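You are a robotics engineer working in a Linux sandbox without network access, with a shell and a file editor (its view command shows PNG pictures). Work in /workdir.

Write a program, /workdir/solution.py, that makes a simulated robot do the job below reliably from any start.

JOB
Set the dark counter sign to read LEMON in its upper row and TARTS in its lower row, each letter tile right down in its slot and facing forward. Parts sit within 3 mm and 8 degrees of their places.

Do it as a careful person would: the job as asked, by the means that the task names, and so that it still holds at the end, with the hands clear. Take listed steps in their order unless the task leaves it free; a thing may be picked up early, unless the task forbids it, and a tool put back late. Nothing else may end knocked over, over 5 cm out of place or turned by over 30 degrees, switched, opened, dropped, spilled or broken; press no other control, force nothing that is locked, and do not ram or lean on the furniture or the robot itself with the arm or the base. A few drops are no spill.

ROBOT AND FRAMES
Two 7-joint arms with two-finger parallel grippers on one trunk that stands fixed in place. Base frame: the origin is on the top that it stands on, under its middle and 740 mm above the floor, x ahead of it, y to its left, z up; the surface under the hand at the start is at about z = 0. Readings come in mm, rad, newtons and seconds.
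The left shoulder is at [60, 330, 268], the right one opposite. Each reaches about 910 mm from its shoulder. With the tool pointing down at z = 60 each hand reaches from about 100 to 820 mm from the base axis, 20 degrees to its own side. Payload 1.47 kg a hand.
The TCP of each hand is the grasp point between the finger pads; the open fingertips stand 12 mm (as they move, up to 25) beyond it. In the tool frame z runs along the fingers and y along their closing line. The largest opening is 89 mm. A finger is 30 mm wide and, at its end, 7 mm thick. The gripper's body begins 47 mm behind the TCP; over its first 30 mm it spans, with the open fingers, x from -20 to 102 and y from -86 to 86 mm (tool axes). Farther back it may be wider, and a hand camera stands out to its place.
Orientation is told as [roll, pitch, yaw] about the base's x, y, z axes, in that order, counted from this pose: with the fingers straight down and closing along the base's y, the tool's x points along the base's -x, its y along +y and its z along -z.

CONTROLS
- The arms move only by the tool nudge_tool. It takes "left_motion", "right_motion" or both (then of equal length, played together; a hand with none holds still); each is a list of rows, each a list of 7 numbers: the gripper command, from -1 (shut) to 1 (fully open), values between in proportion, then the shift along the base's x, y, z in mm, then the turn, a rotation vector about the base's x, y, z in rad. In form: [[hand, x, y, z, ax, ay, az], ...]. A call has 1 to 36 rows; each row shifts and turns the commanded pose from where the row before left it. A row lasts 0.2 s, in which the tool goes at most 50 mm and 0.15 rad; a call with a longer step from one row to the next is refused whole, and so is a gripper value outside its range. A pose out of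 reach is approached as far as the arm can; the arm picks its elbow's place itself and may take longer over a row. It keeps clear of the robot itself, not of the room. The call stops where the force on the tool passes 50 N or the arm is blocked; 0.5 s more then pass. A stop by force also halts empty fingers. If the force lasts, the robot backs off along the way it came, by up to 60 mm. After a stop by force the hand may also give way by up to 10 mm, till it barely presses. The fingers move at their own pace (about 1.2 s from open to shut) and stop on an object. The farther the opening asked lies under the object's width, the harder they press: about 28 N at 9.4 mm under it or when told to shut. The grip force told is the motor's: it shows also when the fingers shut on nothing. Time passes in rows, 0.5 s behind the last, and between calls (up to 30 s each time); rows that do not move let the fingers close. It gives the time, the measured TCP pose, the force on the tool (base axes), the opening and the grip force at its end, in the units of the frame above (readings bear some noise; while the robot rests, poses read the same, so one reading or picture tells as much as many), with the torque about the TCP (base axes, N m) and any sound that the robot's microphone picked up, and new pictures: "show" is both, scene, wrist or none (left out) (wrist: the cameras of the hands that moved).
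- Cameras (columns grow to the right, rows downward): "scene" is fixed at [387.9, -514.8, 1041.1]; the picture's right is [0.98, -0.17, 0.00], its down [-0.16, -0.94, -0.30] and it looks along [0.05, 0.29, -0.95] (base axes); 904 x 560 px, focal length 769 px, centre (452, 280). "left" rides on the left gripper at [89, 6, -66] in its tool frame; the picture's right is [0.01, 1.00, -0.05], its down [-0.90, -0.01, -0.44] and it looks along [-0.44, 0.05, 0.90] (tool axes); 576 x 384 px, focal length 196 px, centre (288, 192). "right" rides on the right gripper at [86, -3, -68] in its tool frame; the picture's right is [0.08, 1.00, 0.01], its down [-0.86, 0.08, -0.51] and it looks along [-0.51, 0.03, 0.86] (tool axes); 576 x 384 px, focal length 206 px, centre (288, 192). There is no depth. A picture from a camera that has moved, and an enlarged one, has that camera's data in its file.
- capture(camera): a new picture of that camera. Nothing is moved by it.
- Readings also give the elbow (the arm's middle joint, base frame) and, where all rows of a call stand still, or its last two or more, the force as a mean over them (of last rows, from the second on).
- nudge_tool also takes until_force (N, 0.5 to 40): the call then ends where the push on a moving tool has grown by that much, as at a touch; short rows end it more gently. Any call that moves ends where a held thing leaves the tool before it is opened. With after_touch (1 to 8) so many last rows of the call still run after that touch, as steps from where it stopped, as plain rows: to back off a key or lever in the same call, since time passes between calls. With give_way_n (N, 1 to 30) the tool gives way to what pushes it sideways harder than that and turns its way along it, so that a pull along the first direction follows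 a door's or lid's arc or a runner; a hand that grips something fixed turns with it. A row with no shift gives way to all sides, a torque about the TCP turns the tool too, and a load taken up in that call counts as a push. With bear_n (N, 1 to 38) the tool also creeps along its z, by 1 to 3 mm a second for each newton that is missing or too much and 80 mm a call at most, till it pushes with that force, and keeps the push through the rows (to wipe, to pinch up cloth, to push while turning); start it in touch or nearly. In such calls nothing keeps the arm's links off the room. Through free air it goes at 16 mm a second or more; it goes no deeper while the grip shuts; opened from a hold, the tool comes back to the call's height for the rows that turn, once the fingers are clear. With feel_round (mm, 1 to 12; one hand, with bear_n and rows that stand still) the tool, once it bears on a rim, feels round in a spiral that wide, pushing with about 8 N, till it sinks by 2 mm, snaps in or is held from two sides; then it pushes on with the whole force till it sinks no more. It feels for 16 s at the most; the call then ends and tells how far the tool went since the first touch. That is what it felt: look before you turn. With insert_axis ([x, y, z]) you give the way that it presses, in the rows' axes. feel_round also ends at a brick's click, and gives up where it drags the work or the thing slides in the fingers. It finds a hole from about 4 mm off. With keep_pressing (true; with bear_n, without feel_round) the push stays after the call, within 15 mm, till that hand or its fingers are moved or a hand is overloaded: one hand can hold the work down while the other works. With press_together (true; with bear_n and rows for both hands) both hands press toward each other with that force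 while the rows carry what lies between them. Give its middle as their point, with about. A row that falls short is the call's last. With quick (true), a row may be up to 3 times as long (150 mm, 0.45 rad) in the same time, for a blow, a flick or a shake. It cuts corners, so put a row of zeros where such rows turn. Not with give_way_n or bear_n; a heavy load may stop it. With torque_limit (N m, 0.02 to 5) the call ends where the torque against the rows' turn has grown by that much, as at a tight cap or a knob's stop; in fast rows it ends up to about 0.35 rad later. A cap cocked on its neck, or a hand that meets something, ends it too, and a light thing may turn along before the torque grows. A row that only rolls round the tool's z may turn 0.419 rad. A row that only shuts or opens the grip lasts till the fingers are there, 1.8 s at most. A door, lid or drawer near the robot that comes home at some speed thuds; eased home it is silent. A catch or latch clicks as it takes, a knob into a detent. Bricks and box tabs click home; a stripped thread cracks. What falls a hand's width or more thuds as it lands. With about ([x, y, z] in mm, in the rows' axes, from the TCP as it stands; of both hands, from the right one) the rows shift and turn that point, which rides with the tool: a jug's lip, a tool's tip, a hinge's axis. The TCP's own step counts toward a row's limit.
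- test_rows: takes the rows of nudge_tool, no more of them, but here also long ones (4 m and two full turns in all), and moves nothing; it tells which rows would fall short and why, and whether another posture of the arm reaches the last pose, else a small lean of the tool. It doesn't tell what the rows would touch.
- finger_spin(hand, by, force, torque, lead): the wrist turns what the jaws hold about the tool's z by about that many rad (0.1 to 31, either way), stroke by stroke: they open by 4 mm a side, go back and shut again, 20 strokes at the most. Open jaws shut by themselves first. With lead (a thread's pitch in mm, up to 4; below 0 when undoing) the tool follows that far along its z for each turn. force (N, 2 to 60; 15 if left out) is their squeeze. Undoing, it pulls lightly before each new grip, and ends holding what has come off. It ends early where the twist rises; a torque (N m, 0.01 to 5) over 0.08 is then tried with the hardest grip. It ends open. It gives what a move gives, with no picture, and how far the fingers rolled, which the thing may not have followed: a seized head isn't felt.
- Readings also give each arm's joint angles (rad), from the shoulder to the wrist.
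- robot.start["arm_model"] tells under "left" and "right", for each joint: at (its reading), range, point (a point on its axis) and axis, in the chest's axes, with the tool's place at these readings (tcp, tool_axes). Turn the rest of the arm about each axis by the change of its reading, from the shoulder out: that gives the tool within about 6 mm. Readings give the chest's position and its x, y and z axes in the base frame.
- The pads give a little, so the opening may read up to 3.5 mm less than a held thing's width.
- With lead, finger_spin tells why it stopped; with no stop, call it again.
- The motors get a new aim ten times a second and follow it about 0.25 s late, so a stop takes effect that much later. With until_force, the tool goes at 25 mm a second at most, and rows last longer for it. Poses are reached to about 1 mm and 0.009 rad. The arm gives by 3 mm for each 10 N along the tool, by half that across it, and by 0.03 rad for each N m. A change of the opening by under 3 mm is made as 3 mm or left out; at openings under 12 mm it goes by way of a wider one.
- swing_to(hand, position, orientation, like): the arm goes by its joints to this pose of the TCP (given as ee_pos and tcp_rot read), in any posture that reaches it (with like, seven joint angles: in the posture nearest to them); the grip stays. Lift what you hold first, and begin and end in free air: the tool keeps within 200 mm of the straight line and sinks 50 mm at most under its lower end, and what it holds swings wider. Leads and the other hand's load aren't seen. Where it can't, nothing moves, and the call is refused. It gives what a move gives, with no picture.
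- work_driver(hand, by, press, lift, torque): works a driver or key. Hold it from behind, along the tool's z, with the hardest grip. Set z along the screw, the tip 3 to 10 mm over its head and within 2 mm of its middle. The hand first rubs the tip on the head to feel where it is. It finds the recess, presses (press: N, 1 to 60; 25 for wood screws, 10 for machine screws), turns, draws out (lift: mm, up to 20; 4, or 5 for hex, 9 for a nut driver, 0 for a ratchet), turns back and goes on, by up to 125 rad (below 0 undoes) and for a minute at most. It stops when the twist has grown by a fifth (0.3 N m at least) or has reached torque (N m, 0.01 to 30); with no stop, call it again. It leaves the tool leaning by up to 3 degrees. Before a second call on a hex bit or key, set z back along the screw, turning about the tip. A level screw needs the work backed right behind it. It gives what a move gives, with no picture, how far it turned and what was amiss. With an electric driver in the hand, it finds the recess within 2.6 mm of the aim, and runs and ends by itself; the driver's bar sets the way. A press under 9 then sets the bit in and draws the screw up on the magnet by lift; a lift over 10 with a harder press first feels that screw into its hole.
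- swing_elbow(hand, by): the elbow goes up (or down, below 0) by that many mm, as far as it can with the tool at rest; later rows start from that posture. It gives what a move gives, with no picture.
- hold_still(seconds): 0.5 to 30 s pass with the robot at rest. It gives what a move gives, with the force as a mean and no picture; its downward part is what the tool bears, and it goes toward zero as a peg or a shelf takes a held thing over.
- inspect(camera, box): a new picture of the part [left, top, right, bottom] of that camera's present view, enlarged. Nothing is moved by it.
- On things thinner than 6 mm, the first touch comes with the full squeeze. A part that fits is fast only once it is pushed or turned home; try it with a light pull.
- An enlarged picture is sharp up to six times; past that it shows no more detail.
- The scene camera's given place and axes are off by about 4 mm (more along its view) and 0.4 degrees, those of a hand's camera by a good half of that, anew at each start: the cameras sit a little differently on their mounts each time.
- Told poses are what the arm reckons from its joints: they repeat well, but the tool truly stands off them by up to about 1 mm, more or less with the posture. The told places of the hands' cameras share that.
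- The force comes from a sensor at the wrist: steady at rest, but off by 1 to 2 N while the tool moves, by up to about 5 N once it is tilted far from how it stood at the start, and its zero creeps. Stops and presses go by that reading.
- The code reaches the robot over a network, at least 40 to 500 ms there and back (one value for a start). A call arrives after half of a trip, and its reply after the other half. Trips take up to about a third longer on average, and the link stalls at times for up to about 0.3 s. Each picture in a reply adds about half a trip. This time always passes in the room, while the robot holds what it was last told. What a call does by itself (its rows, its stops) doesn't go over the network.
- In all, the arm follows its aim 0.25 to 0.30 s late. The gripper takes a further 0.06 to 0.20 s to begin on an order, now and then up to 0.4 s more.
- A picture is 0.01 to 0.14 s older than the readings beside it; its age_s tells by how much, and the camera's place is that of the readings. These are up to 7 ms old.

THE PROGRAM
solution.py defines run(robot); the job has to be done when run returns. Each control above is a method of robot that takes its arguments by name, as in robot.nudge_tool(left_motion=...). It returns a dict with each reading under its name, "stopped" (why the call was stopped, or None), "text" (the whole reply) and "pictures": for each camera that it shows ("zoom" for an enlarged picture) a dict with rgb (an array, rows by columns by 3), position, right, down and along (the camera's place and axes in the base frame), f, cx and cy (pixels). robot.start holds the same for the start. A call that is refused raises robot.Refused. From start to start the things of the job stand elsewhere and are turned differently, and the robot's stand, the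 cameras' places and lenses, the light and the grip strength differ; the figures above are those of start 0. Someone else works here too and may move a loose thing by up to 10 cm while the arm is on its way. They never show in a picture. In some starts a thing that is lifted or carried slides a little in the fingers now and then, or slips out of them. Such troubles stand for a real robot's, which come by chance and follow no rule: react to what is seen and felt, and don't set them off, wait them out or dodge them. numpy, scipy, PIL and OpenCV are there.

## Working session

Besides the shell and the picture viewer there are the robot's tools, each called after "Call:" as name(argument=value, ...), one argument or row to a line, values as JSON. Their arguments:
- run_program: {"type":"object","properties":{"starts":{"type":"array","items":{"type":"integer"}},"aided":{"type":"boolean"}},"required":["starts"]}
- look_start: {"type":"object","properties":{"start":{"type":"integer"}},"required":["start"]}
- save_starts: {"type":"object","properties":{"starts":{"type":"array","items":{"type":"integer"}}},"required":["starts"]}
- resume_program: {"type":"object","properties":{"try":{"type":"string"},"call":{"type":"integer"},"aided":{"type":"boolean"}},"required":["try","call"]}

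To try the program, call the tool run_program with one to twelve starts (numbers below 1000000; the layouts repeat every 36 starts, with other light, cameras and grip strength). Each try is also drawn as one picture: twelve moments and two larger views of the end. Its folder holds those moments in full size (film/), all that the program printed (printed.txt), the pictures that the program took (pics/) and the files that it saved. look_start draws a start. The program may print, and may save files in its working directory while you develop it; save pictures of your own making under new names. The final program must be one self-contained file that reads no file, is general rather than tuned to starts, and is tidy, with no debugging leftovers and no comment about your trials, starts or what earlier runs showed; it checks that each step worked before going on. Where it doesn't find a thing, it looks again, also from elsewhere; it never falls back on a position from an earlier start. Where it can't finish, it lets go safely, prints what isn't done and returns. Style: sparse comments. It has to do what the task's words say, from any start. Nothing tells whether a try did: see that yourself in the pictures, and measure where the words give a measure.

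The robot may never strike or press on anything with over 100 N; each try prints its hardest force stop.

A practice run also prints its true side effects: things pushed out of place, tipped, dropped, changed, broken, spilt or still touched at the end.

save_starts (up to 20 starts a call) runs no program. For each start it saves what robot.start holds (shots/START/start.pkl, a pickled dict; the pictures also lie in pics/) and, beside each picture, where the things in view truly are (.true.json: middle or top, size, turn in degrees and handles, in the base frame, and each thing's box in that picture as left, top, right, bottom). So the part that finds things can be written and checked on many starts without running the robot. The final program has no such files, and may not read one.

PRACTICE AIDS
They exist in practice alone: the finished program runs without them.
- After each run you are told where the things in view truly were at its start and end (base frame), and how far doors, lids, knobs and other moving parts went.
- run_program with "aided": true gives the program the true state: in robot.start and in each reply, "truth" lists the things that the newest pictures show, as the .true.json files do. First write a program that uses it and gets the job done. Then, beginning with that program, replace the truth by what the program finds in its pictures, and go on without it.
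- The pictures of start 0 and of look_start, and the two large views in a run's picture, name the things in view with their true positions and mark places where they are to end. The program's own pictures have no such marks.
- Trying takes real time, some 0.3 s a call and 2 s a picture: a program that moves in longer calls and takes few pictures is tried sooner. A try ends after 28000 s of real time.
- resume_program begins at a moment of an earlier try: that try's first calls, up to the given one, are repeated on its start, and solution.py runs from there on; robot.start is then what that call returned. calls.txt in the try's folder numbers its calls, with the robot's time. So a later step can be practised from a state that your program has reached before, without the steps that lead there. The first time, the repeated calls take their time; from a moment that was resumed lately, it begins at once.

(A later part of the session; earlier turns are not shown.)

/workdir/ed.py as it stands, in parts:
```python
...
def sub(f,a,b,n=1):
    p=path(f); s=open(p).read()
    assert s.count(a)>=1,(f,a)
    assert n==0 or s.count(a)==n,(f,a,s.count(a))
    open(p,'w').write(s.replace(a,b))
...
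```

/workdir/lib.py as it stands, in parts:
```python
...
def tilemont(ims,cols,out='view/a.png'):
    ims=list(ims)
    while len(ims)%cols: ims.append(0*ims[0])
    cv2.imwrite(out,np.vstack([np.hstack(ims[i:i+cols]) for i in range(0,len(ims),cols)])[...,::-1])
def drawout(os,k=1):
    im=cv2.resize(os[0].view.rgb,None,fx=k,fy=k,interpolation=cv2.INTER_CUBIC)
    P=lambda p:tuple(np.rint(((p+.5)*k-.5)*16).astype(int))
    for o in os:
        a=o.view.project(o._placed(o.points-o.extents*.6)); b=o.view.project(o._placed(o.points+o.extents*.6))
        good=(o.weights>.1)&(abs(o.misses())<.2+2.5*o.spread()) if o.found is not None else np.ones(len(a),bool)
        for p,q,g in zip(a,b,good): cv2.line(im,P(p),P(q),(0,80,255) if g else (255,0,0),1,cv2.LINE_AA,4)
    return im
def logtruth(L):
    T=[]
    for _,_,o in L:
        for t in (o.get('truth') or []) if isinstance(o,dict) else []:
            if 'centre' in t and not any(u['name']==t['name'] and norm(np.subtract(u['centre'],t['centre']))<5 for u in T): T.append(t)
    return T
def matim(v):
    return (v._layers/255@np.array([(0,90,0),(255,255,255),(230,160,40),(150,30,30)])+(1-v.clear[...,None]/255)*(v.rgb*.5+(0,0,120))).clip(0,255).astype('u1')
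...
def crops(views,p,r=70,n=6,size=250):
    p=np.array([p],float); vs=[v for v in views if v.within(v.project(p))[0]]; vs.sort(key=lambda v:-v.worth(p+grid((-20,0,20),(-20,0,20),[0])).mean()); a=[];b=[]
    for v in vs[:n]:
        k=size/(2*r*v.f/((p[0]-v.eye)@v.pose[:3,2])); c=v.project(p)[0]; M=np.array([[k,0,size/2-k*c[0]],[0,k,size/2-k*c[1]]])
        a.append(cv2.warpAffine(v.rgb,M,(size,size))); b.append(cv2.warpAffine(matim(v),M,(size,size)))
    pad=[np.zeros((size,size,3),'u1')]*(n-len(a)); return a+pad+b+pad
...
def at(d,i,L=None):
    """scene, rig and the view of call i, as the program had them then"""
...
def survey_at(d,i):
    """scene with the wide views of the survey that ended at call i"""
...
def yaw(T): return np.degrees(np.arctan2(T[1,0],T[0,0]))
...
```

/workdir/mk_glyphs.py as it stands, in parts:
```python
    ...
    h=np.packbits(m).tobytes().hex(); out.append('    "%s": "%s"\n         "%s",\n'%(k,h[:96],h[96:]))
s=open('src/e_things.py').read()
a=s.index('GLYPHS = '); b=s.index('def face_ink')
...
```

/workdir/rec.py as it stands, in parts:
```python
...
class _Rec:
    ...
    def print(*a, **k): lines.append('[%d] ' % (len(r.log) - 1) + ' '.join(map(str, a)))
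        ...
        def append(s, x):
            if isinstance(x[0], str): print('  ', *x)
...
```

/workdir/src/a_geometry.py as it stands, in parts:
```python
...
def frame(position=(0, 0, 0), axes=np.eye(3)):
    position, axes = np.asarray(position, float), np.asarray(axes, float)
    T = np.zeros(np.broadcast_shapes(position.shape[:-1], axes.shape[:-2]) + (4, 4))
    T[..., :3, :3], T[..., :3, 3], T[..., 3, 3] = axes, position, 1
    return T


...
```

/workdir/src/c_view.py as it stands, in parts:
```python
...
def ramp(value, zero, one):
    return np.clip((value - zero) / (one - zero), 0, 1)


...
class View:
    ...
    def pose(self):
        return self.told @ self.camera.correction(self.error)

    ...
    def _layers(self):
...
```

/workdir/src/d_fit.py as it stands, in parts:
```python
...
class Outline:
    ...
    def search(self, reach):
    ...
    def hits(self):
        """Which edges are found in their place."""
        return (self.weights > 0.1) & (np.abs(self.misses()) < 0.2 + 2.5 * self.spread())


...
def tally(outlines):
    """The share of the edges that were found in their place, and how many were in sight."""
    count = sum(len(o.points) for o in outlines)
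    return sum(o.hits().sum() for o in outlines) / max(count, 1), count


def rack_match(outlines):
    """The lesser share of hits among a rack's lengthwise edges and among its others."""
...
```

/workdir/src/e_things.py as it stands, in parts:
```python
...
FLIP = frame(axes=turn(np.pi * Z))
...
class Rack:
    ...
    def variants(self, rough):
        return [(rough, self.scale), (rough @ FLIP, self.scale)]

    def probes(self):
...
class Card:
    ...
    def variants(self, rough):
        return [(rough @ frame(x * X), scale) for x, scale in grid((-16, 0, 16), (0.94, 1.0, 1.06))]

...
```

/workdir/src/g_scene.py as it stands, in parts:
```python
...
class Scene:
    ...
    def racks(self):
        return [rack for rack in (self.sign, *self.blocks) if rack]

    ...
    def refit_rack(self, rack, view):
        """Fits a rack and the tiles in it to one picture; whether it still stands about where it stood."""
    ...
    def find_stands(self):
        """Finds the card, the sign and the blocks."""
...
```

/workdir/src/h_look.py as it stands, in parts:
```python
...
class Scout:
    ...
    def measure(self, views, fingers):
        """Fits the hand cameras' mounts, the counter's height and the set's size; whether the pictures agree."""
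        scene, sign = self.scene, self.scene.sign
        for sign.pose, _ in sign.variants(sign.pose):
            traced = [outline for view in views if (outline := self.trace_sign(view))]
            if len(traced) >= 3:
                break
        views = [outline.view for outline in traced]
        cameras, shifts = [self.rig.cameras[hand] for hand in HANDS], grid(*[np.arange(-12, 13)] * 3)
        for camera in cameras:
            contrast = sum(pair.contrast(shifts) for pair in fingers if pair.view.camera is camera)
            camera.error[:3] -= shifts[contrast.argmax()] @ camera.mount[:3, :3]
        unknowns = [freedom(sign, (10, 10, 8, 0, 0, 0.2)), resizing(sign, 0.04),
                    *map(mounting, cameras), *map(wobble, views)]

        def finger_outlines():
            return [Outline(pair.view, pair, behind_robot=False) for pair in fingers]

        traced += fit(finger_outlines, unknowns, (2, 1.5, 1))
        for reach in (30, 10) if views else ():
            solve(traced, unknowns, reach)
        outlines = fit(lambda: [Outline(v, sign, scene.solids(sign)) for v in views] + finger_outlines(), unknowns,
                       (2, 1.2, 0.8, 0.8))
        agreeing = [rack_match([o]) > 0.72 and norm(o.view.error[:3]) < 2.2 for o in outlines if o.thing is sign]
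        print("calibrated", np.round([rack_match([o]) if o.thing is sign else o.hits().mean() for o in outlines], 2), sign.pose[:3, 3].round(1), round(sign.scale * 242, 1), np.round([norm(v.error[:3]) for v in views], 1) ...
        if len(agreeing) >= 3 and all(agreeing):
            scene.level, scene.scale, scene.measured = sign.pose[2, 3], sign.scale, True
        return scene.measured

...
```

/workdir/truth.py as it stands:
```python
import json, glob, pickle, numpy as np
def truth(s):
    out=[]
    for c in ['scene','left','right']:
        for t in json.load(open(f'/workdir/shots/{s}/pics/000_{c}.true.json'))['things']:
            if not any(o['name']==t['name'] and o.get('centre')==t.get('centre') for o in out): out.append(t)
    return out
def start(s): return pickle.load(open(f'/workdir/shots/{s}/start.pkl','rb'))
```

```bash
cd /workdir && export OMP_NUM_THREADS=1 OPENBLAS_NUM_THREADS=1 && cat > t_b16.py <<'E'
exec(open('lib.py').read())
import sys
d='runs/028_start16'
old=Scene._settle
def _settle(self,thing,rough):
    r=old(self,thing,rough)
    print(type(thing).__name__,getattr(thing,'columns',''),'rough',rough[:3,3].round(),round(yaw(rough)),'score',round(thing.score,2),'->',thing.pose[:3,3].round(1),round(yaw(thing.pose),1),np.round(thing.matches,2), r is not None)
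    return r
Scene._settle=_settle
for i in (103,204,283,347,415):
    st,sc,rig=survey_at(d,i); print(i,len(sc.views))
    sc.find_stands()
    if i==103:
        for t in logtruth(st.L[:100]):
            if 'tile' not in t['name']: print(t['name'],t['centre'],t.get('size'),t.get('turn') or t.get('turn_deg'))
        tilemont(crops(sc.views,(151,62,30),r=170,n=6,size=300),6)
E
python3 t_b16.py; cat src/c_view.py
```

```text
103 28
Card  rough [594. -61.  -6.] -47 score 1.31 -> [596.9 -66.6  -5.5] -47.0 [0.74 0.74 0.53 0.97 0.97 0.97 0.97 0.97 0.97] True
Rack 5 rough [ 227. -128.   -6.] 29 score 1.05 -> [ 222.7 -132.    -5.5] 26.3 [0.92 0.52] True
Rack 4 rough [ 352. -409.   -6.] -87 score 1.25 -> [ 349.3 -409.4   -5.5] -88.1 [0.75 0.41] True
counter sign [223.0, -132.0, 22.0] [239.0, 95.0, 53.0] None
sign card [595.0, -67.0, 82.0] [278.0, 137.0, 174.0] None
letter block [349.0, -409.0, 22.0] [194.0, 95.0, 53.0] None
lid [366.0, 442.0, 152.0] [94.0, 94.0, 24.0] None
letter block [151.0, 62.0, 22.0] [194.0, 95.0, 53.0] None
glass storage jar [366.0, 442.0, 72.0] [94.0, 94.0, 154.0] None
204 21
Card  rough [594. -61.  -6.] -47 score 1.25 -> [595.8 -65.9  -5.5] -47.0 [0.7  0.7  0.94 0.94 0.94 0.94 0.94 0.93 0.94] True
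Rack 5 rough [ 220. -132.   -6.] 25 score 1.05 -> [ 222.6 -131.9   -5.5] 26.4 [0.94 0.42] True
Rack 4 rough [152.  62.  -6.] -75 score 1.26 -> [151.1  61.7  -5.5] -77.7 [0.7  0.44] True
Rack 4 rough [ 352. -409.   -6.] -87 score 1.2 -> [ 349.4 -409.1   -5.5] -88.0 [0.81 0.44] True
283 24
Card  rough [594. -61.  -6.] -47 score 1.1 -> [596.  -65.9  -5.5] -46.9 [0.68 0.68 0.67 0.88 0.88 0.68 0.88 0.89 0.88] True
Rack 5 rough [ 223. -121.   -6.] 25 score 1.03 -> [ 217.6 -121.    -5.5] 25.1 [0.46 0.37] True
Rack 4 rough [152.  62.  -6.] -79 score 1.31 -> [151.3  60.9  -5.5] -77.4 [0.69 0.39] True
Rack 4 rough [ 352. -409.   -6.] -87 score 1.17 -> [ 349.5 -409.9   -5.5] -88.1 [0.76 0.43] True
347 24
Card  rough [594. -61.  -6.] -47 score 1.2 -> [596.1 -65.8  -5.5] -46.9 [0.74 0.95 0.95 0.95 0.95 0.95 0.95 0.95 0.95] True
Rack 5 rough [ 220. -132.   -6.] 25 score 1.02 -> [ 222.8 -131.4   -5.5] 26.4 [0.89 0.44] True
Rack 4 rough [ 352. -409.   -6.] -87 score 1.22 -> [ 349.9 -409.    -5.5] -87.9 [0.8  0.47] True
Rack 4 rough [145.  86.  -6.] -75 score 1.06 -> [145.2  88.   -5.5] -77.6 [0.48 0.33] True
415 24
Card  rough [594. -61.  -6.] -47 score 1.17 -> [596.2 -66.   -5.5] -46.8 [0.72 0.95 0.69 0.95 0.95 0.67 0.95 0.95 0.67] True
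Rack 5 rough [ 220. -132.   -6.] 25 score 1.07 -> [ 222.7 -131.8   -5.5] 26.3 [0.9  0.41] True
Rack 4 rough [152.  62.  -6.] -75 score 1.28 -> [150.9  61.8  -5.5] -77.6 [0.72 0.4 ] True
Rack 4 rough [ 348. -402.   -6.] -87 score 1.21 -> [ 350.  -409.7   -5.5] -87.9 [0.75 0.38] True


# ---------------------------------------------------------------- cameras and colours

COUNTER, PALE, WOOD, DARK, SEEN = range(5)


def log_colours(rgb, blur):
    """Per pixel: green against red, green against blue, and brightness."""
    L = np.log(cv2.GaussianBlur(rgb.astype(np.float32), (0, 0), blur) + 8)
    return np.stack([L[..., 1] - L[..., 0], L[..., 1] - L[..., 2], L[..., 1]], -1)


def ramp(value, zero, one):
    return np.clip((value - zero) / (one - zero), 0, 1)


def camera_frame(picture):
    axes = np.array([picture["right"], picture["down"], picture["along"]], float).T
    return frame(picture["position"], turn(turn_of(axes)))


def greenest(colours):
    """The greenest of the frequent colours."""
    colours = colours[colours[:, 2] > np.median(colours[:, 2]) - 0.6]
    edges = np.arange(-2, 2, 0.005)
    density = ndimage.gaussian_filter(np.histogram2d(colours[:, 0], colours[:, 1], (edges, edges))[0], 2.0)
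    peaks = np.argwhere((density == ndimage.maximum_filter(density, 9)) & (density > 0.04 * density.max()))
    weight, peaks = density[tuple(peaks.T)], edges[peaks] + 0.0025
    green = peaks[np.argmax(weight * (peaks[:, 0] > peaks[:, 0].max() - 0.04))]
    return np.median(colours[norm(colours[:, :2] - green) < 0.035], axis=0)


class Camera:
    def __init__(self, name, picture, tool=None):
        self.name = name
        self.f = float(picture["f"])
        self.centre = np.array([picture["cx"], picture["cy"]], float)
        self.size = np.array(picture["rgb"].shape[1::-1])
        self.mount = None if tool is None else inverse(tool) @ camera_frame(picture)
        self.error = np.zeros(6)
        self.wide_greens, self.close_greens, self.to_grey = [], [], np.array([-0.11, -0.07])

    def correction(self, extra=0.0):
        error = self.error + extra
        return frame(error[:3], turn(error[3:]))

    def learn_green(self, bare, whole, enlarged):
        """The counter's colour, from the pixels that should show it; enlarged pictures have a cast of their own."""
        greens = self.close_greens if enlarged else self.wide_greens
        if len(bare) > 500 or not self.wide_greens:
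            greens.append(greenest(bare if len(bare) else whole))
        return np.median(greens[-3:], axis=0) if enlarged and greens else self.wide_greens[-1]

    def learn_grey(self, views, counter):
        """Takes the step from the green counter to the grey wall as this camera's measure of colour."""
        across = np.arange(counter.low[1], counter.high[1], 10)
        wall = apply(counter.pose, grid([counter.high[0]], across, np.arange(20, 300, 10)))
        steps = np.vstack([v.colours_at(wall) - v.green for v in views if v.camera is self])
        steps = steps[steps[:, 0] < -0.05]
        if len(steps) > 100:
            self.to_grey = np.clip(np.median(steps[:, :2], axis=0), -0.2, (-0.09, 0))
            for view in views:
                vars(view).pop("_layers", None)


class View:
    """One picture, with what of the robot stood in it."""

    def __init__(self, camera, picture, enlarged, solids, balls, scene):
        self.camera, self.solids, self.balls = camera, solids, balls
        self.told, self.error = camera_frame(picture), np.zeros(6)
        self.f = float(picture["f"])
        self.centre = np.array([picture["cx"], picture["cy"]], float) - 0.5
        self.colours = log_colours(np.asarray(picture["rgb"]), 0.8)
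        width, height = camera.size
        rays = self.rays(grid(np.arange(1.5, height, 4), np.arange(1.5, width, 4))[:, ::-1])
        ends = self.eye + rays * np.minimum(self.eye[2] / np.maximum(-rays[:, 2:], 1e-3), 3000)
        robot = hidden(self.eye, ends, solids, 2) | behind_balls(self.eye, ends, balls + (0, 0, 0, 9))
        robot = ndimage.binary_dilation(robot.reshape(height // 4, -1))
        self.clear = np.kron(~robot, np.full((4, 4), 255, np.uint8))
        bare = self.colours[1::4, 1::4][~robot & scene.bare(self.eye, ends).reshape(robot.shape)]
        self.green = camera.learn_green(bare, self.colours.reshape(-1, 3), enlarged)

    @property
    def pose(self):
        return self.told @ self.camera.correction(self.error)

    @property
    def eye(self):
        return self.pose[:3, 3]

    @property
    def tool(self):
        return self.told @ inverse(self.camera.mount)

    def project(self, points):
        pose = self.pose
        local = (points - pose[:3, 3]) @ pose[:3, :3]
        return self.centre + self.f * local[..., :2] / np.maximum(local[..., 2:], 1e-3)

    def rays(self, pixels):
        return unit(np.c_[(pixels - self.centre) / self.f, np.ones(len(pixels))]) @ self.pose[:3, :3].T

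    def within(self, pixels, border=0):
        return np.all((pixels >= border) & (pixels <= self.camera.size - 1 - border), -1)

    def behind_robot(self, points):
        return hidden(self.eye, points, self.solids, 0.5) | behind_balls(self.eye, points, self.balls)

    def shows(self, points, solids):
        return self.within(self.project(points)) & ~self.behind_robot(points) & ~hidden(self.eye, points, solids)

    def colours_at(self, points):
        pixels = self.project(points)
        column, row = np.rint(pixels[self.within(pixels)]).astype(int).T
        return self.colours[row, column][self.clear[row, column] > 0]

    @cached_property
    def _layers(self):
        tones, to_grey = self.colours - self.green, self.camera.to_grey
        red, yellow, light = tones[..., 0] / to_grey[0], (to_grey[1] - tones[..., 1]) / to_grey[0], tones[..., 2]
        counter = ramp(red, 0.6, 0.38) * ramp(light, -1.3, -1.0)
        warm = ramp(red + 0.4 * yellow, 1.95, 2.35)
        dark = warm * ramp(light + 0.25 * yellow, -0.05, -0.35)
        pale = (1 - counter) * (1 - warm) * ramp(light, -0.75, -0.45)
        return np.rint(np.stack([counter, pale, warm - dark, dark], -1) * self.clear[..., None]).astype(np.uint8)

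    def materials(self, points):
        """How much each point's pixel looks like counter, tile, wood and dark wood; last, whether it counts."""
        pixels = self.project(points)
        return np.concatenate([sample(self._layers, pixels), sample(self.clear, pixels)[..., None]], -1) / 255

    def contrasts(self, pixels):
        return sample(self.colours, pixels) * np.float32([3.0, 1.5, 1.0])

    def worth(self, points, solids=()):
        """How well the points are seen: from near, from above and with nothing in the way."""
        rays = self.eye - points
        seen = sample(self.clear, self.project(points)) / 255 * ramp(unit(rays)[..., 2], 0.25, 0.7)
        seen[seen > 0] *= ~hidden(self.eye, points[seen > 0], solids)
        return seen * np.minimum(1, 450 / norm(rays)) ** 3


def sample(image, pixels):
    """Bilinear samples of an image, zero outside it."""
    flat = np.clip(pixels.reshape(-1, 2), -9, 5000).astype(np.float32)
    rows = np.vstack([flat, np.zeros((1024 - len(flat) % 1024, 2), np.float32)])
    values = cv2.remap(image, rows.reshape(-1, 1024, 2), None, cv2.INTER_LINEAR).reshape(len(rows), -1)
    return values[:len(flat)].reshape(pixels.shape[:-1] + image.shape[2:])


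class Counter:
    """The green top: a frame whose x points at the wall, and the top's extent in it."""

    def __init__(self, views):
        step = 6.0
        xs, ys = np.arange(-700, 1400, step), np.arange(-1300, 1300, step)
        cells = grid(xs, ys, [-4]).reshape(len(xs), len(ys), 3)
        greens, others, borders = np.zeros((3, len(xs), len(ys)))
        for view in views:
            steep = view.eye[2] > 0.3 * norm(cells - view.eye)
            seen = view.materials(cells) * steep[..., None]
            green = ndimage.binary_opening(seen[..., COUNTER] > 0.8, iterations=2)
            other = ndimage.binary_opening(seen[..., SEEN] - seen[..., COUNTER] > 0.2, iterations=2)
            greens, others, borders = greens + green, others + other, borders + (green & ndimage.binary_dilation(other))
        green = greens > 0.4 * others
        labels, _ = ndimage.label(ndimage.binary_dilation(green, iterations=5))
        green &= labels == np.argmax(np.bincount(labels[green]))
        rim, on_border = cells[green & ~ndimage.binary_erosion(green)], green & (borders > 0)
        border, weights = cells[on_border], borders[on_border]
        angles = np.radians(np.arange(0, 360, 0.25))
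        normals = np.c_[np.cos(angles), np.sin(angles), 0 * angles]
        outermost = np.sort(rim @ normals.T, axis=0)[-12]
        support = np.exp(-np.square((border @ normals.T - outermost + 4) / 10)).sum(0)
        sides = np.argmax(support.reshape(4, -1).sum(0)) + 360 * np.arange(4)
        long_sides = min((sides[::2], sides[1::2]), key=lambda pair: outermost[pair].sum())
        wall = max(long_sides, key=lambda k: self._wall_likeness(views, rim, normals[k]))
        self.pose = frame(axes=turn(angles[wall] * Z))
        local = np.sort(rim @ self.pose[:3, :2], axis=0)
        self.low, self.high = local[12], local[-12]
        # The wall may mirror the green; its foot is where most pictures see the green end.
        depths = self.high[0] - np.arange(150)
        self.high[0] = depths[np.argmax(np.exp(-np.square((border @ normals[wall] - depths[:, None]) / 8)) @ weights)]

    @staticmethod
    def _wall_likeness(views, rim, normal):
        """The wall is lighter and less red than the floor beyond the opposite rim, and rather ahead than behind."""
        along = np.cross(Z, normal)
        strip = grid(np.max(rim @ normal) + np.arange(20, 200, 10), np.linspace(min(rim @ along), max(rim @ along), 99))
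        tones = np.vstack([v.colours_at(strip @ [normal, along]) - v.green for v in views])
        red, yellow, light = np.median(tones, axis=0) if len(tones) > 30 else (-0.17, -0.05, -0.2)
        return light + 3 * (red - yellow) + 0.6 * normal[0]

    def inset(self, points):
        """How far the points lie inside the top's rim."""
        local = points @ self.pose[:3, :2]
        return np.minimum(local - self.low, self.high - local).min(-1)

    def from_wall(self, points):
        return self.high[0] - points @ self.pose[:3, 0]

    def neighbours(self):
        """Room kept for the counters to both sides and for what stands on them."""
        return [box(self.pose, (self.low[0], edge + side * gap, -50), (self.high[0], edge + side * 900, top))
                for edge, side in ((self.low[1], -1), (self.high[1], 1)) for gap, top in ((0, 40), (130, 260))]
```

View /workdir/view/a.png

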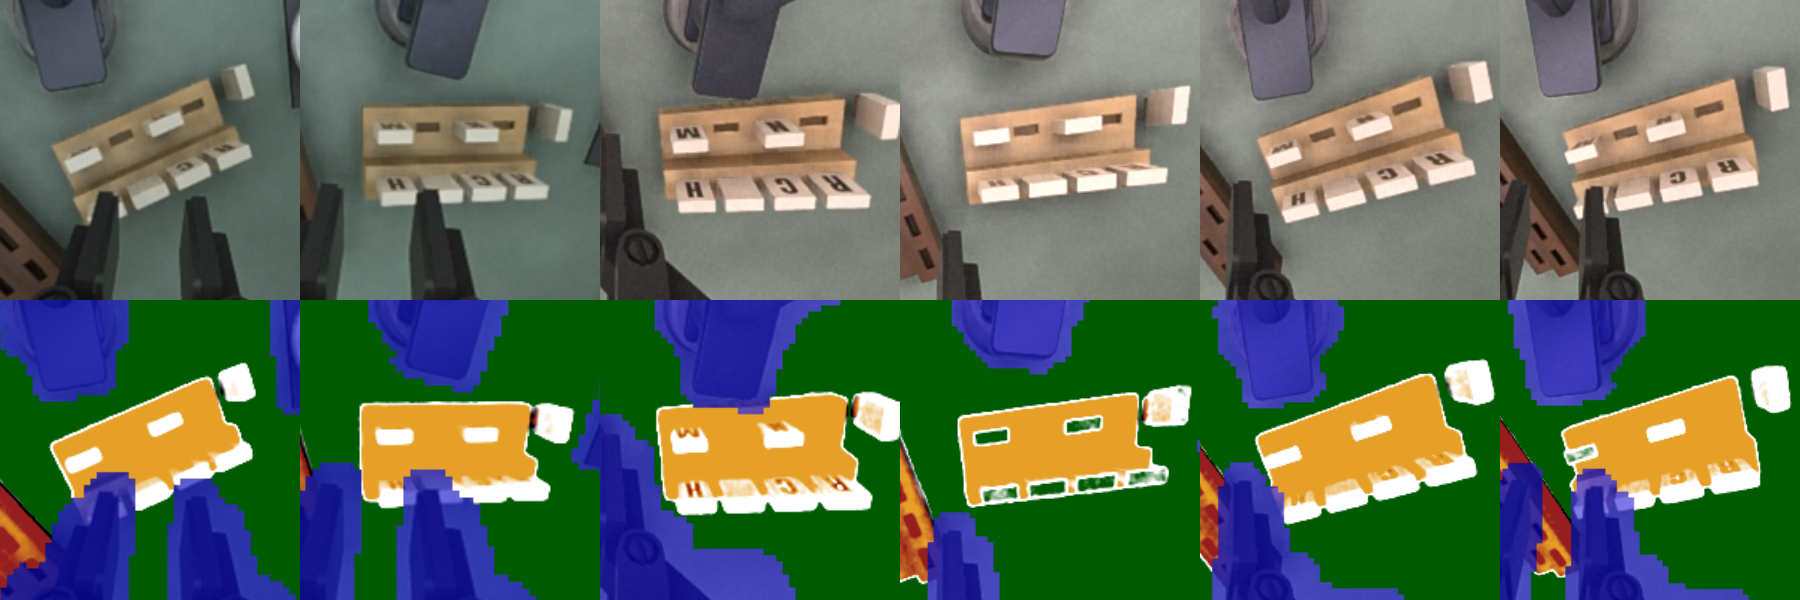

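```bash
cd /workdir && export OMP_NUM_THREADS=1 OPENBLAS_NUM_THREADS=1 && ls runs | tail -30 | tr '\n' ' ' && cat > t_clip.py <<'E'
exec(open('lib.py').read())
import sys,re
ims=[]
for d in sys.argv[1:]:
    m=re.search(r'\[(\d+)\] surveyed',open(d+'/out.txt').read())
    if not m: continue
    st,sc,rig=survey_at(d,int(m[1])); rows=[]
    for v in sc.views:
        c=v._layers[...,0]>128; red=np.exp(v.colours[...,2]-v.colours[...,0])-8
        light=v.colours[...,2]-v.green[2]
        rows.append((np.sum(c&(red>225)),np.percentile(red[c],99),np.percentile(light[c],99.9),np.sum(c&(light>.5)),np.median(red[c]), np.median(light[c&(red>225)]) if np.any(c&(red>225)) else 0))
    rows=np.array(rows); k=rows[:,0].argmax(); print(d,'max',rows.max(0),'worst',rows[k])
    if rows[k,0]>50: ims+=[sc.views[k].rgb,matim(sc.views[k])]
tilemont([cv2.resize(i,None,fx=.75,fy=.75) for i in ims[:16]],4)
E
python3 t_clip.py runs/027* runs/028* runs/026*
```

```text
022_start18 022_start21 022_start5 022_start9 023_start17 023_start18 023_start20 023_start4 023_start6 023_start9 024_start10 024_start11 024_start20 024_start3 024_start7 024_start8 025_start0 026_start0 027_start11 027_start12 027_start13 027_start14 027_start20 027_start7 028_start15 028_start16 028_start19 028_start22 028_start23 028_start24 runs/027_start11 max [  0.   157.31   0.19   0.   135.03   0.  ] worst [  0.   134.     0.12   0.   119.8    0.  ]
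runs/027_start12 max [  0.   176.92   0.21   0.   155.49   0.  ] worst [  0.   166.57   0.1    0.   151.69   0.  ]
runs/027_start13 max [  0.   141.8    0.22   0.   124.74   0.  ] worst [  0.   130.19   0.17   0.   110.25   0.  ]
runs/027_start14 max [  0.   154.17   0.16   0.   130.89   0.  ] worst [  0.   149.65   0.13   0.   130.2    0.  ]
runs/027_start20 max [  0.   175.17   0.26   0.   153.52   0.  ] worst [  0.   131.46   0.13   0.   115.38   0.  ]
runs/027_start7 max [  0.   192.82   0.26   0.   164.51   0.  ] worst [  0.   172.76   0.17   0.   145.95   0.  ]
runs/028_start15 max [  0.   151.62   0.25   0.   140.81   0.  ] worst [  0.   148.45   0.12   0.   132.11   0.  ]
runs/028_start16 max [2632.    254.75    0.65 2624.    146.53    0.64] worst [2632.    254.75    0.56 2624.    137.78    0.55]
runs/028_start19 max [  0.   197.55   0.25   0.   170.94   0.  ] worst [  0.   193.39   0.22   0.   150.43   0.  ]
runs/028_start22 max [  0.   186.35   0.29   0.   157.28   0.  ] worst [  0.   179.13   0.13   0.   157.28   0.  ]
runs/028_start23 max [  0.   192.94   0.2    0.   157.17   0.  ] worst [  0.   151.54   0.17   0.   128.47   0.  ]
runs/028_start24 max [  0.   168.68   0.23   0.   136.8    0.  ] worst [  0.   140.15   0.13   0.   122.47   0.  ]Traceback (most recent call last):
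  File "/workdir/t_clip.py", line 5, in <module>
    m=re.search(r'\[(\d+)\] surveyed',open(d+'/out.txt').read())
                                      ~~~~^^^^^^^^^^^^^^
FileNotFoundError: [Errno 2] No such file or directory: 'runs/026_start0/out.txt'
```

View /workdir/view/a.png

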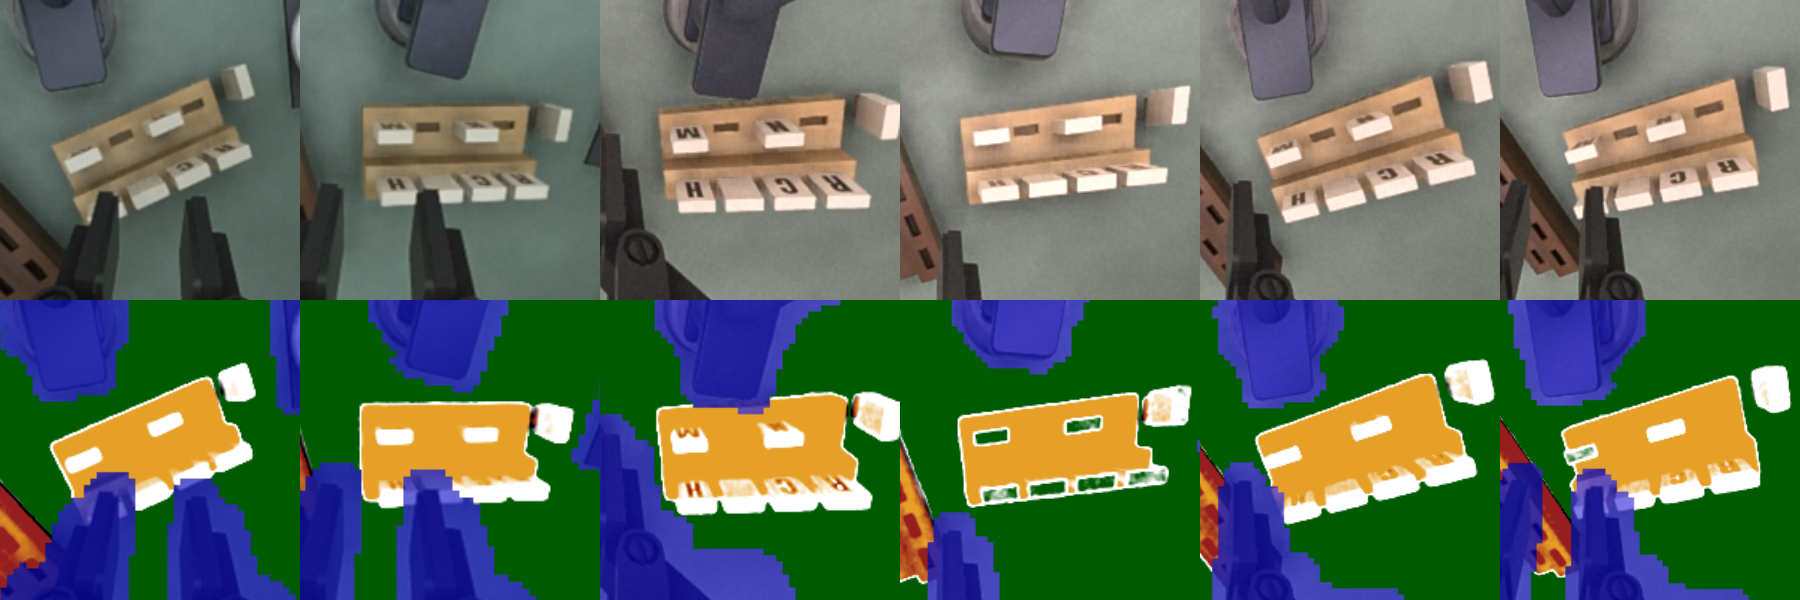

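```bash
cd /workdir && export OMP_NUM_THREADS=1 OPENBLAS_NUM_THREADS=1 && rm -rf src_bak4 && cp -r src src_bak4 && cat > e1.py <<'E'
from ed import *
sub('src/c_view.py','''        counter = ramp(red, 0.6, 0.38) * ramp(light, -1.3, -1.0)
''','''        unclipped = ramp(np.exp(self.colours[..., 2] - self.colours[..., 0]), 255, 240)
        counter = ramp(red, 0.6, 0.38) * ramp(light, -1.3, -1.0) * unclipped
''')
sub('src/e_things.py','''        return [(rough, self.scale), (rough @ FLIP, self.scale)]
''','''        shifts = (0 * X, 12 * Y, -12 * Y, 18 * X, -18 * X)
        return [(rough @ frame(shift) @ way, self.scale) for shift in shifts for way in (frame(), FLIP)]
''')
sub('src/h_look.py','''        for sign.pose, _ in sign.variants(sign.pose):
''','''        for sign.pose in (sign.pose, sign.pose @ FLIP):
''')
E
cat ed.py; PYTHONPATH=. python3 e1.py; time python3 t_b16.py | grep -v Card
```

```text
import os
def path(f): return '/workdir/'+f if os.path.exists('/workdir/'+f) else '/workdir/src/'+f
def sub(f,a,b,n=1):
    p=path(f); s=open(p).read()
    assert s.count(a)>=1,(f,a)
    assert n==0 or s.count(a)==n,(f,a,s.count(a))
    open(p,'w').write(s.replace(a,b))
def cut(f,a,b,new):
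    p=path(f); s=open(p).read(); i=s.index(a); j=s.index(b,i+len(a)) if b else len(s)
    open(p,'w').write(s[:i]+new+s[j:])
103 28
Rack 5 rough [ 227. -128.   -6.] 29 score 1.05 -> [ 222.7 -132.    -5.5] 26.3 [0.92 0.52 0.49 0.51 0.5  0.39 0.69 0.48 0.7  0.5 ] True
Rack 4 rough [ 352. -409.   -6.] -87 score 1.25 -> [ 349.2 -409.4   -5.5] -88.1 [0.75 0.41 0.49 0.39 0.75 0.41 0.53 0.37 0.53 0.38] True
Rack 4 rough [152.  62.  -6.] -75 score 1.24 -> [150.7  63.   -5.5] -77.6 [0.65 0.34 0.36 0.38 0.43 0.45 0.55 0.35 0.58 0.44] True
counter sign [223.0, -132.0, 22.0] [239.0, 95.0, 53.0] None
sign card [595.0, -67.0, 82.0] [278.0, 137.0, 174.0] None
letter block [349.0, -409.0, 22.0] [194.0, 95.0, 53.0] None
lid [366.0, 442.0, 152.0] [94.0, 94.0, 24.0] None
letter block [151.0, 62.0, 22.0] [194.0, 95.0, 53.0] None
glass storage jar [366.0, 442.0, 72.0] [94.0, 94.0, 154.0] None
204 21
Rack 5 rough [ 220. -132.   -6.] 25 score 1.05 -> [ 222.6 -131.9   -5.5] 26.4 [0.94 0.42 0.4  0.38 0.41 0.36 0.76 0.39 0.73 0.37] True
Rack 4 rough [152.  62.  -6.] -75 score 1.26 -> [151.1  61.7  -5.5] -77.7 [0.7  0.44 0.39 0.37 0.37 0.35 0.56 0.41 0.59 0.4 ] True
Rack 4 rough [ 352. -409.   -6.] -87 score 1.2 -> [ 349.4 -409.1   -5.5] -88.0 [0.81 0.44 0.39 0.43 0.46 0.43 0.59 0.36 0.62 0.38] True
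283 24
Rack 5 rough [ 223. -121.   -6.] 25 score 1.03 -> [ 222.7 -131.9   -5.5] 26.4 [0.46 0.37 0.43 0.43 0.93 0.38 0.44 0.36 0.43 0.34] True
Rack 4 rough [152.  62.  -6.] -79 score 1.31 -> [151.3  60.9  -5.5] -77.4 [0.69 0.39 0.36 0.37 0.45 0.36 0.57 0.38 0.59 0.36] True
Rack 4 rough [ 352. -409.   -6.] -87 score 1.17 -> [ 349.5 -409.9   -5.5] -88.1 [0.76 0.43 0.39 0.42 0.42 0.38 0.59 0.45 0.56 0.4 ] True
347 24
Rack 5 rough [ 220. -132.   -6.] 25 score 1.02 -> [ 222.8 -131.4   -5.5] 26.4 [0.89 0.44 0.42 0.35 0.41 0.31 0.74 0.42 0.7  0.39] True
Rack 4 rough [152.  62.  -6.] -79 score 1.32 -> [151.   61.6  -5.5] -77.5 [0.69 0.36 0.38 0.38 0.41 0.39 0.53 0.33 0.54 0.33] True
Rack 4 rough [ 352. -409.   -6.] -87 score 1.21 -> [ 349.9 -409.    -5.5] -87.9 [0.8  0.47 0.45 0.43 0.46 0.46 0.58 0.38 0.62 0.42] True
415 24
Rack 5 rough [ 220. -132.   -6.] 25 score 1.07 -> [ 222.7 -131.8   -5.5] 26.3 [0.9  0.41 0.49 0.47 0.43 0.39 0.75 0.41 0.7  0.38] True
Rack 4 rough [152.  62.  -6.] -75 score 1.28 -> [150.9  61.8  -5.5] -77.6 [0.72 0.4  0.43 0.38 0.5  0.39 0.57 0.33 0.62 0.34] True
Rack 4 rough [ 348. -402.   -6.] -87 score 1.21 -> [ 350.  -409.8   -5.5] -87.9 [0.75 0.38 0.46 0.46 0.48 0.49 0.75 0.46 0.57 0.38] True
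real	1m37.962s
user	1m35.976s
sys	0m1.041s
```

```bash
cd /workdir && export OMP_NUM_THREADS=1 OPENBLAS_NUM_THREADS=1 && grep -n -B12 -A4 "Trying" runs/028_start15/out.txt | cut -c1-150; cat > t_r15.py <<'E'
exec(open('lib.py').read())
st,sc,rig,v=at('runs/028_start15',259)
print(st.L[259][:2]); 
for r in sc.racks(): print(r.columns,r.pose[:3,3],yaw(r.pose))
for t in v.truth:
    if 'centre' in t and 'tile' not in t['name']: print(t)
ims=[]
_fit=fit
def fit(*a):
    o=_fit(*a); print(tally(o),rack_match(o),[ (len(x.points),x.hits().sum()) for x in o], rack.pose[:3,3],yaw(rack.pose)); 
    if o: ims.append(drawout(o,1.4))
    return o
for rack in sc.racks():
    print(sc.refit_rack(rack,v))
tilemont(ims[:1]+ims[3:6],2)
E
python3 t_r15.py
```

```text
63-[242]    bear [1.2 0.  6.8] [0.6, 4.3, 29.0]
64-[242]    press -0.2
65-[245] carry R [688.  74.  65.] left 0.7 [ 0.  0. -1.] [488.  23.  36.] 554.3
66-[247]    rack 0.99 204 [ 0.1 -1.9  1.4] 0.9
67-[247]    tile 1.0 45 [ 0.1 -0.1  0. ] 0.5
68-[249]    rack 0.98 190 [ 0.2 -0.1  1.3] 0.1
69-[249]    tile 1.0 45 [-0.1  0.   0. ] 0.7
70-[251]    width 0.1 [0.3, 0.4, 0.2] 27.6
71-[255]    grip 3.71 [-0.3  0.   0.4] 0.3
72-[256]    rack 0.89 122 [ 0.1 -0.2  0.1] 0.1
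73-[258]    grip 3.59 [-0.2  0.   0.6] 0.4
74-[259]    rack 0.55 93 [0. 0. 0.] 0.0
75:[260] Trying again: a stand is not seen where it was
76-[326] surveyed 13 728.3
77-[328]    grip 3.83 [-0.4  0.   0.7] 0.5
78-[329]    rack 0.91 123 [-0.  -0.3  0. ] 0.1
79-[331]    rack 0.78 92 [-0.2  1.1  0.1] 0.0
('inspect', {'camera': 'left', 'box': [90, 135, 436, 366]})
5 [511.67  25.92  -8.21] -82.99894923668357
4 [177.56  88.71  -8.31] -0.3506679918503686
4 [749.38  34.14  -7.06] -9.614999638301002
{'name': 'counter sign', 'centre': [512.0, 26.0, 17.0], 'size': [233.0, 92.0, 52.0], 'yaw': -83.0, 'tilt': 0, 'foot_top_z': [-9.0, 43.0]}
{'name': 'letter block', 'centre': [750.0, 34.0, 17.0], 'size': [189.0, 92.0, 52.0], 'yaw': -10.0, 'tilt': 0, 'foot_top_z': [-9.0, 43.0]}
{'name': 'letter block', 'centre': [180.0, 87.0, 17.0], 'size': [189.0, 92.0, 52.0], 'yaw': 0.0, 'tilt': 0, 'foot_top_z': [-9.0, 43.0]}
{'name': 'sign card', 'centre': [775.0, 196.0, 84.0], 'size': [295.0, 146.0, 184.0], 'yaw': -10.0, 'tilt': 0, 'foot_top_z': [-9.0, 176.0]}
(np.float64(0.9078947368421053), 76) 0.46153846153846156 [(72, np.int64(69)), (4, np.int64(0))] [511.5   27.41  -8.2 ] -83.0387299184384
(np.float64(0.9078947368421053), 76) 0.46153846153846156 [(72, np.int64(69)), (4, np.int64(0))] [511.49  27.41  -8.17] -83.04152522109091
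(np.float64(0.8857142857142857), 70) 0.7142857142857143 [(70, np.int64(62))] [510.4  36.4  -8.2] -83.03434579261713
(np.float64(0.7741935483870968), 93) 0.4 [(69, np.int64(63)), (17, np.int64(7)), (7, np.int64(2))] [512.79  16.92  -8.21] -83.05344299575569
False
(0.0, 0) 0.0 [] [177.56  88.71  -8.31] -0.3506679918503686
(0.0, 0) 0.0 [] [177.56  88.71  -8.31] -0.3506679918503686
(0.0, 0) 0.0 [] [168.56  88.76  -8.31] -0.3506679918503686
(0.0, 0) 0.0 [] [186.56  88.65  -8.31] -0.3506679918503686
False
(np.float64(1.0), 6) 0.0 [(6, np.int64(6))] [749.69  34.77  -8.31] -9.40702453693859
(np.float64(1.0), 6) 0.0 [(6, np.int64(6))] [749.7   34.76  -8.31] -9.40585025487431
(np.float64(1.0), 6) 0.0 [(6, np.int64(6))] [749.49  35.44  -8.22] -9.023017951550239
(0.0, 0) 0.0 [] [758.25  32.64  -8.31] -9.614999638301002
False
```

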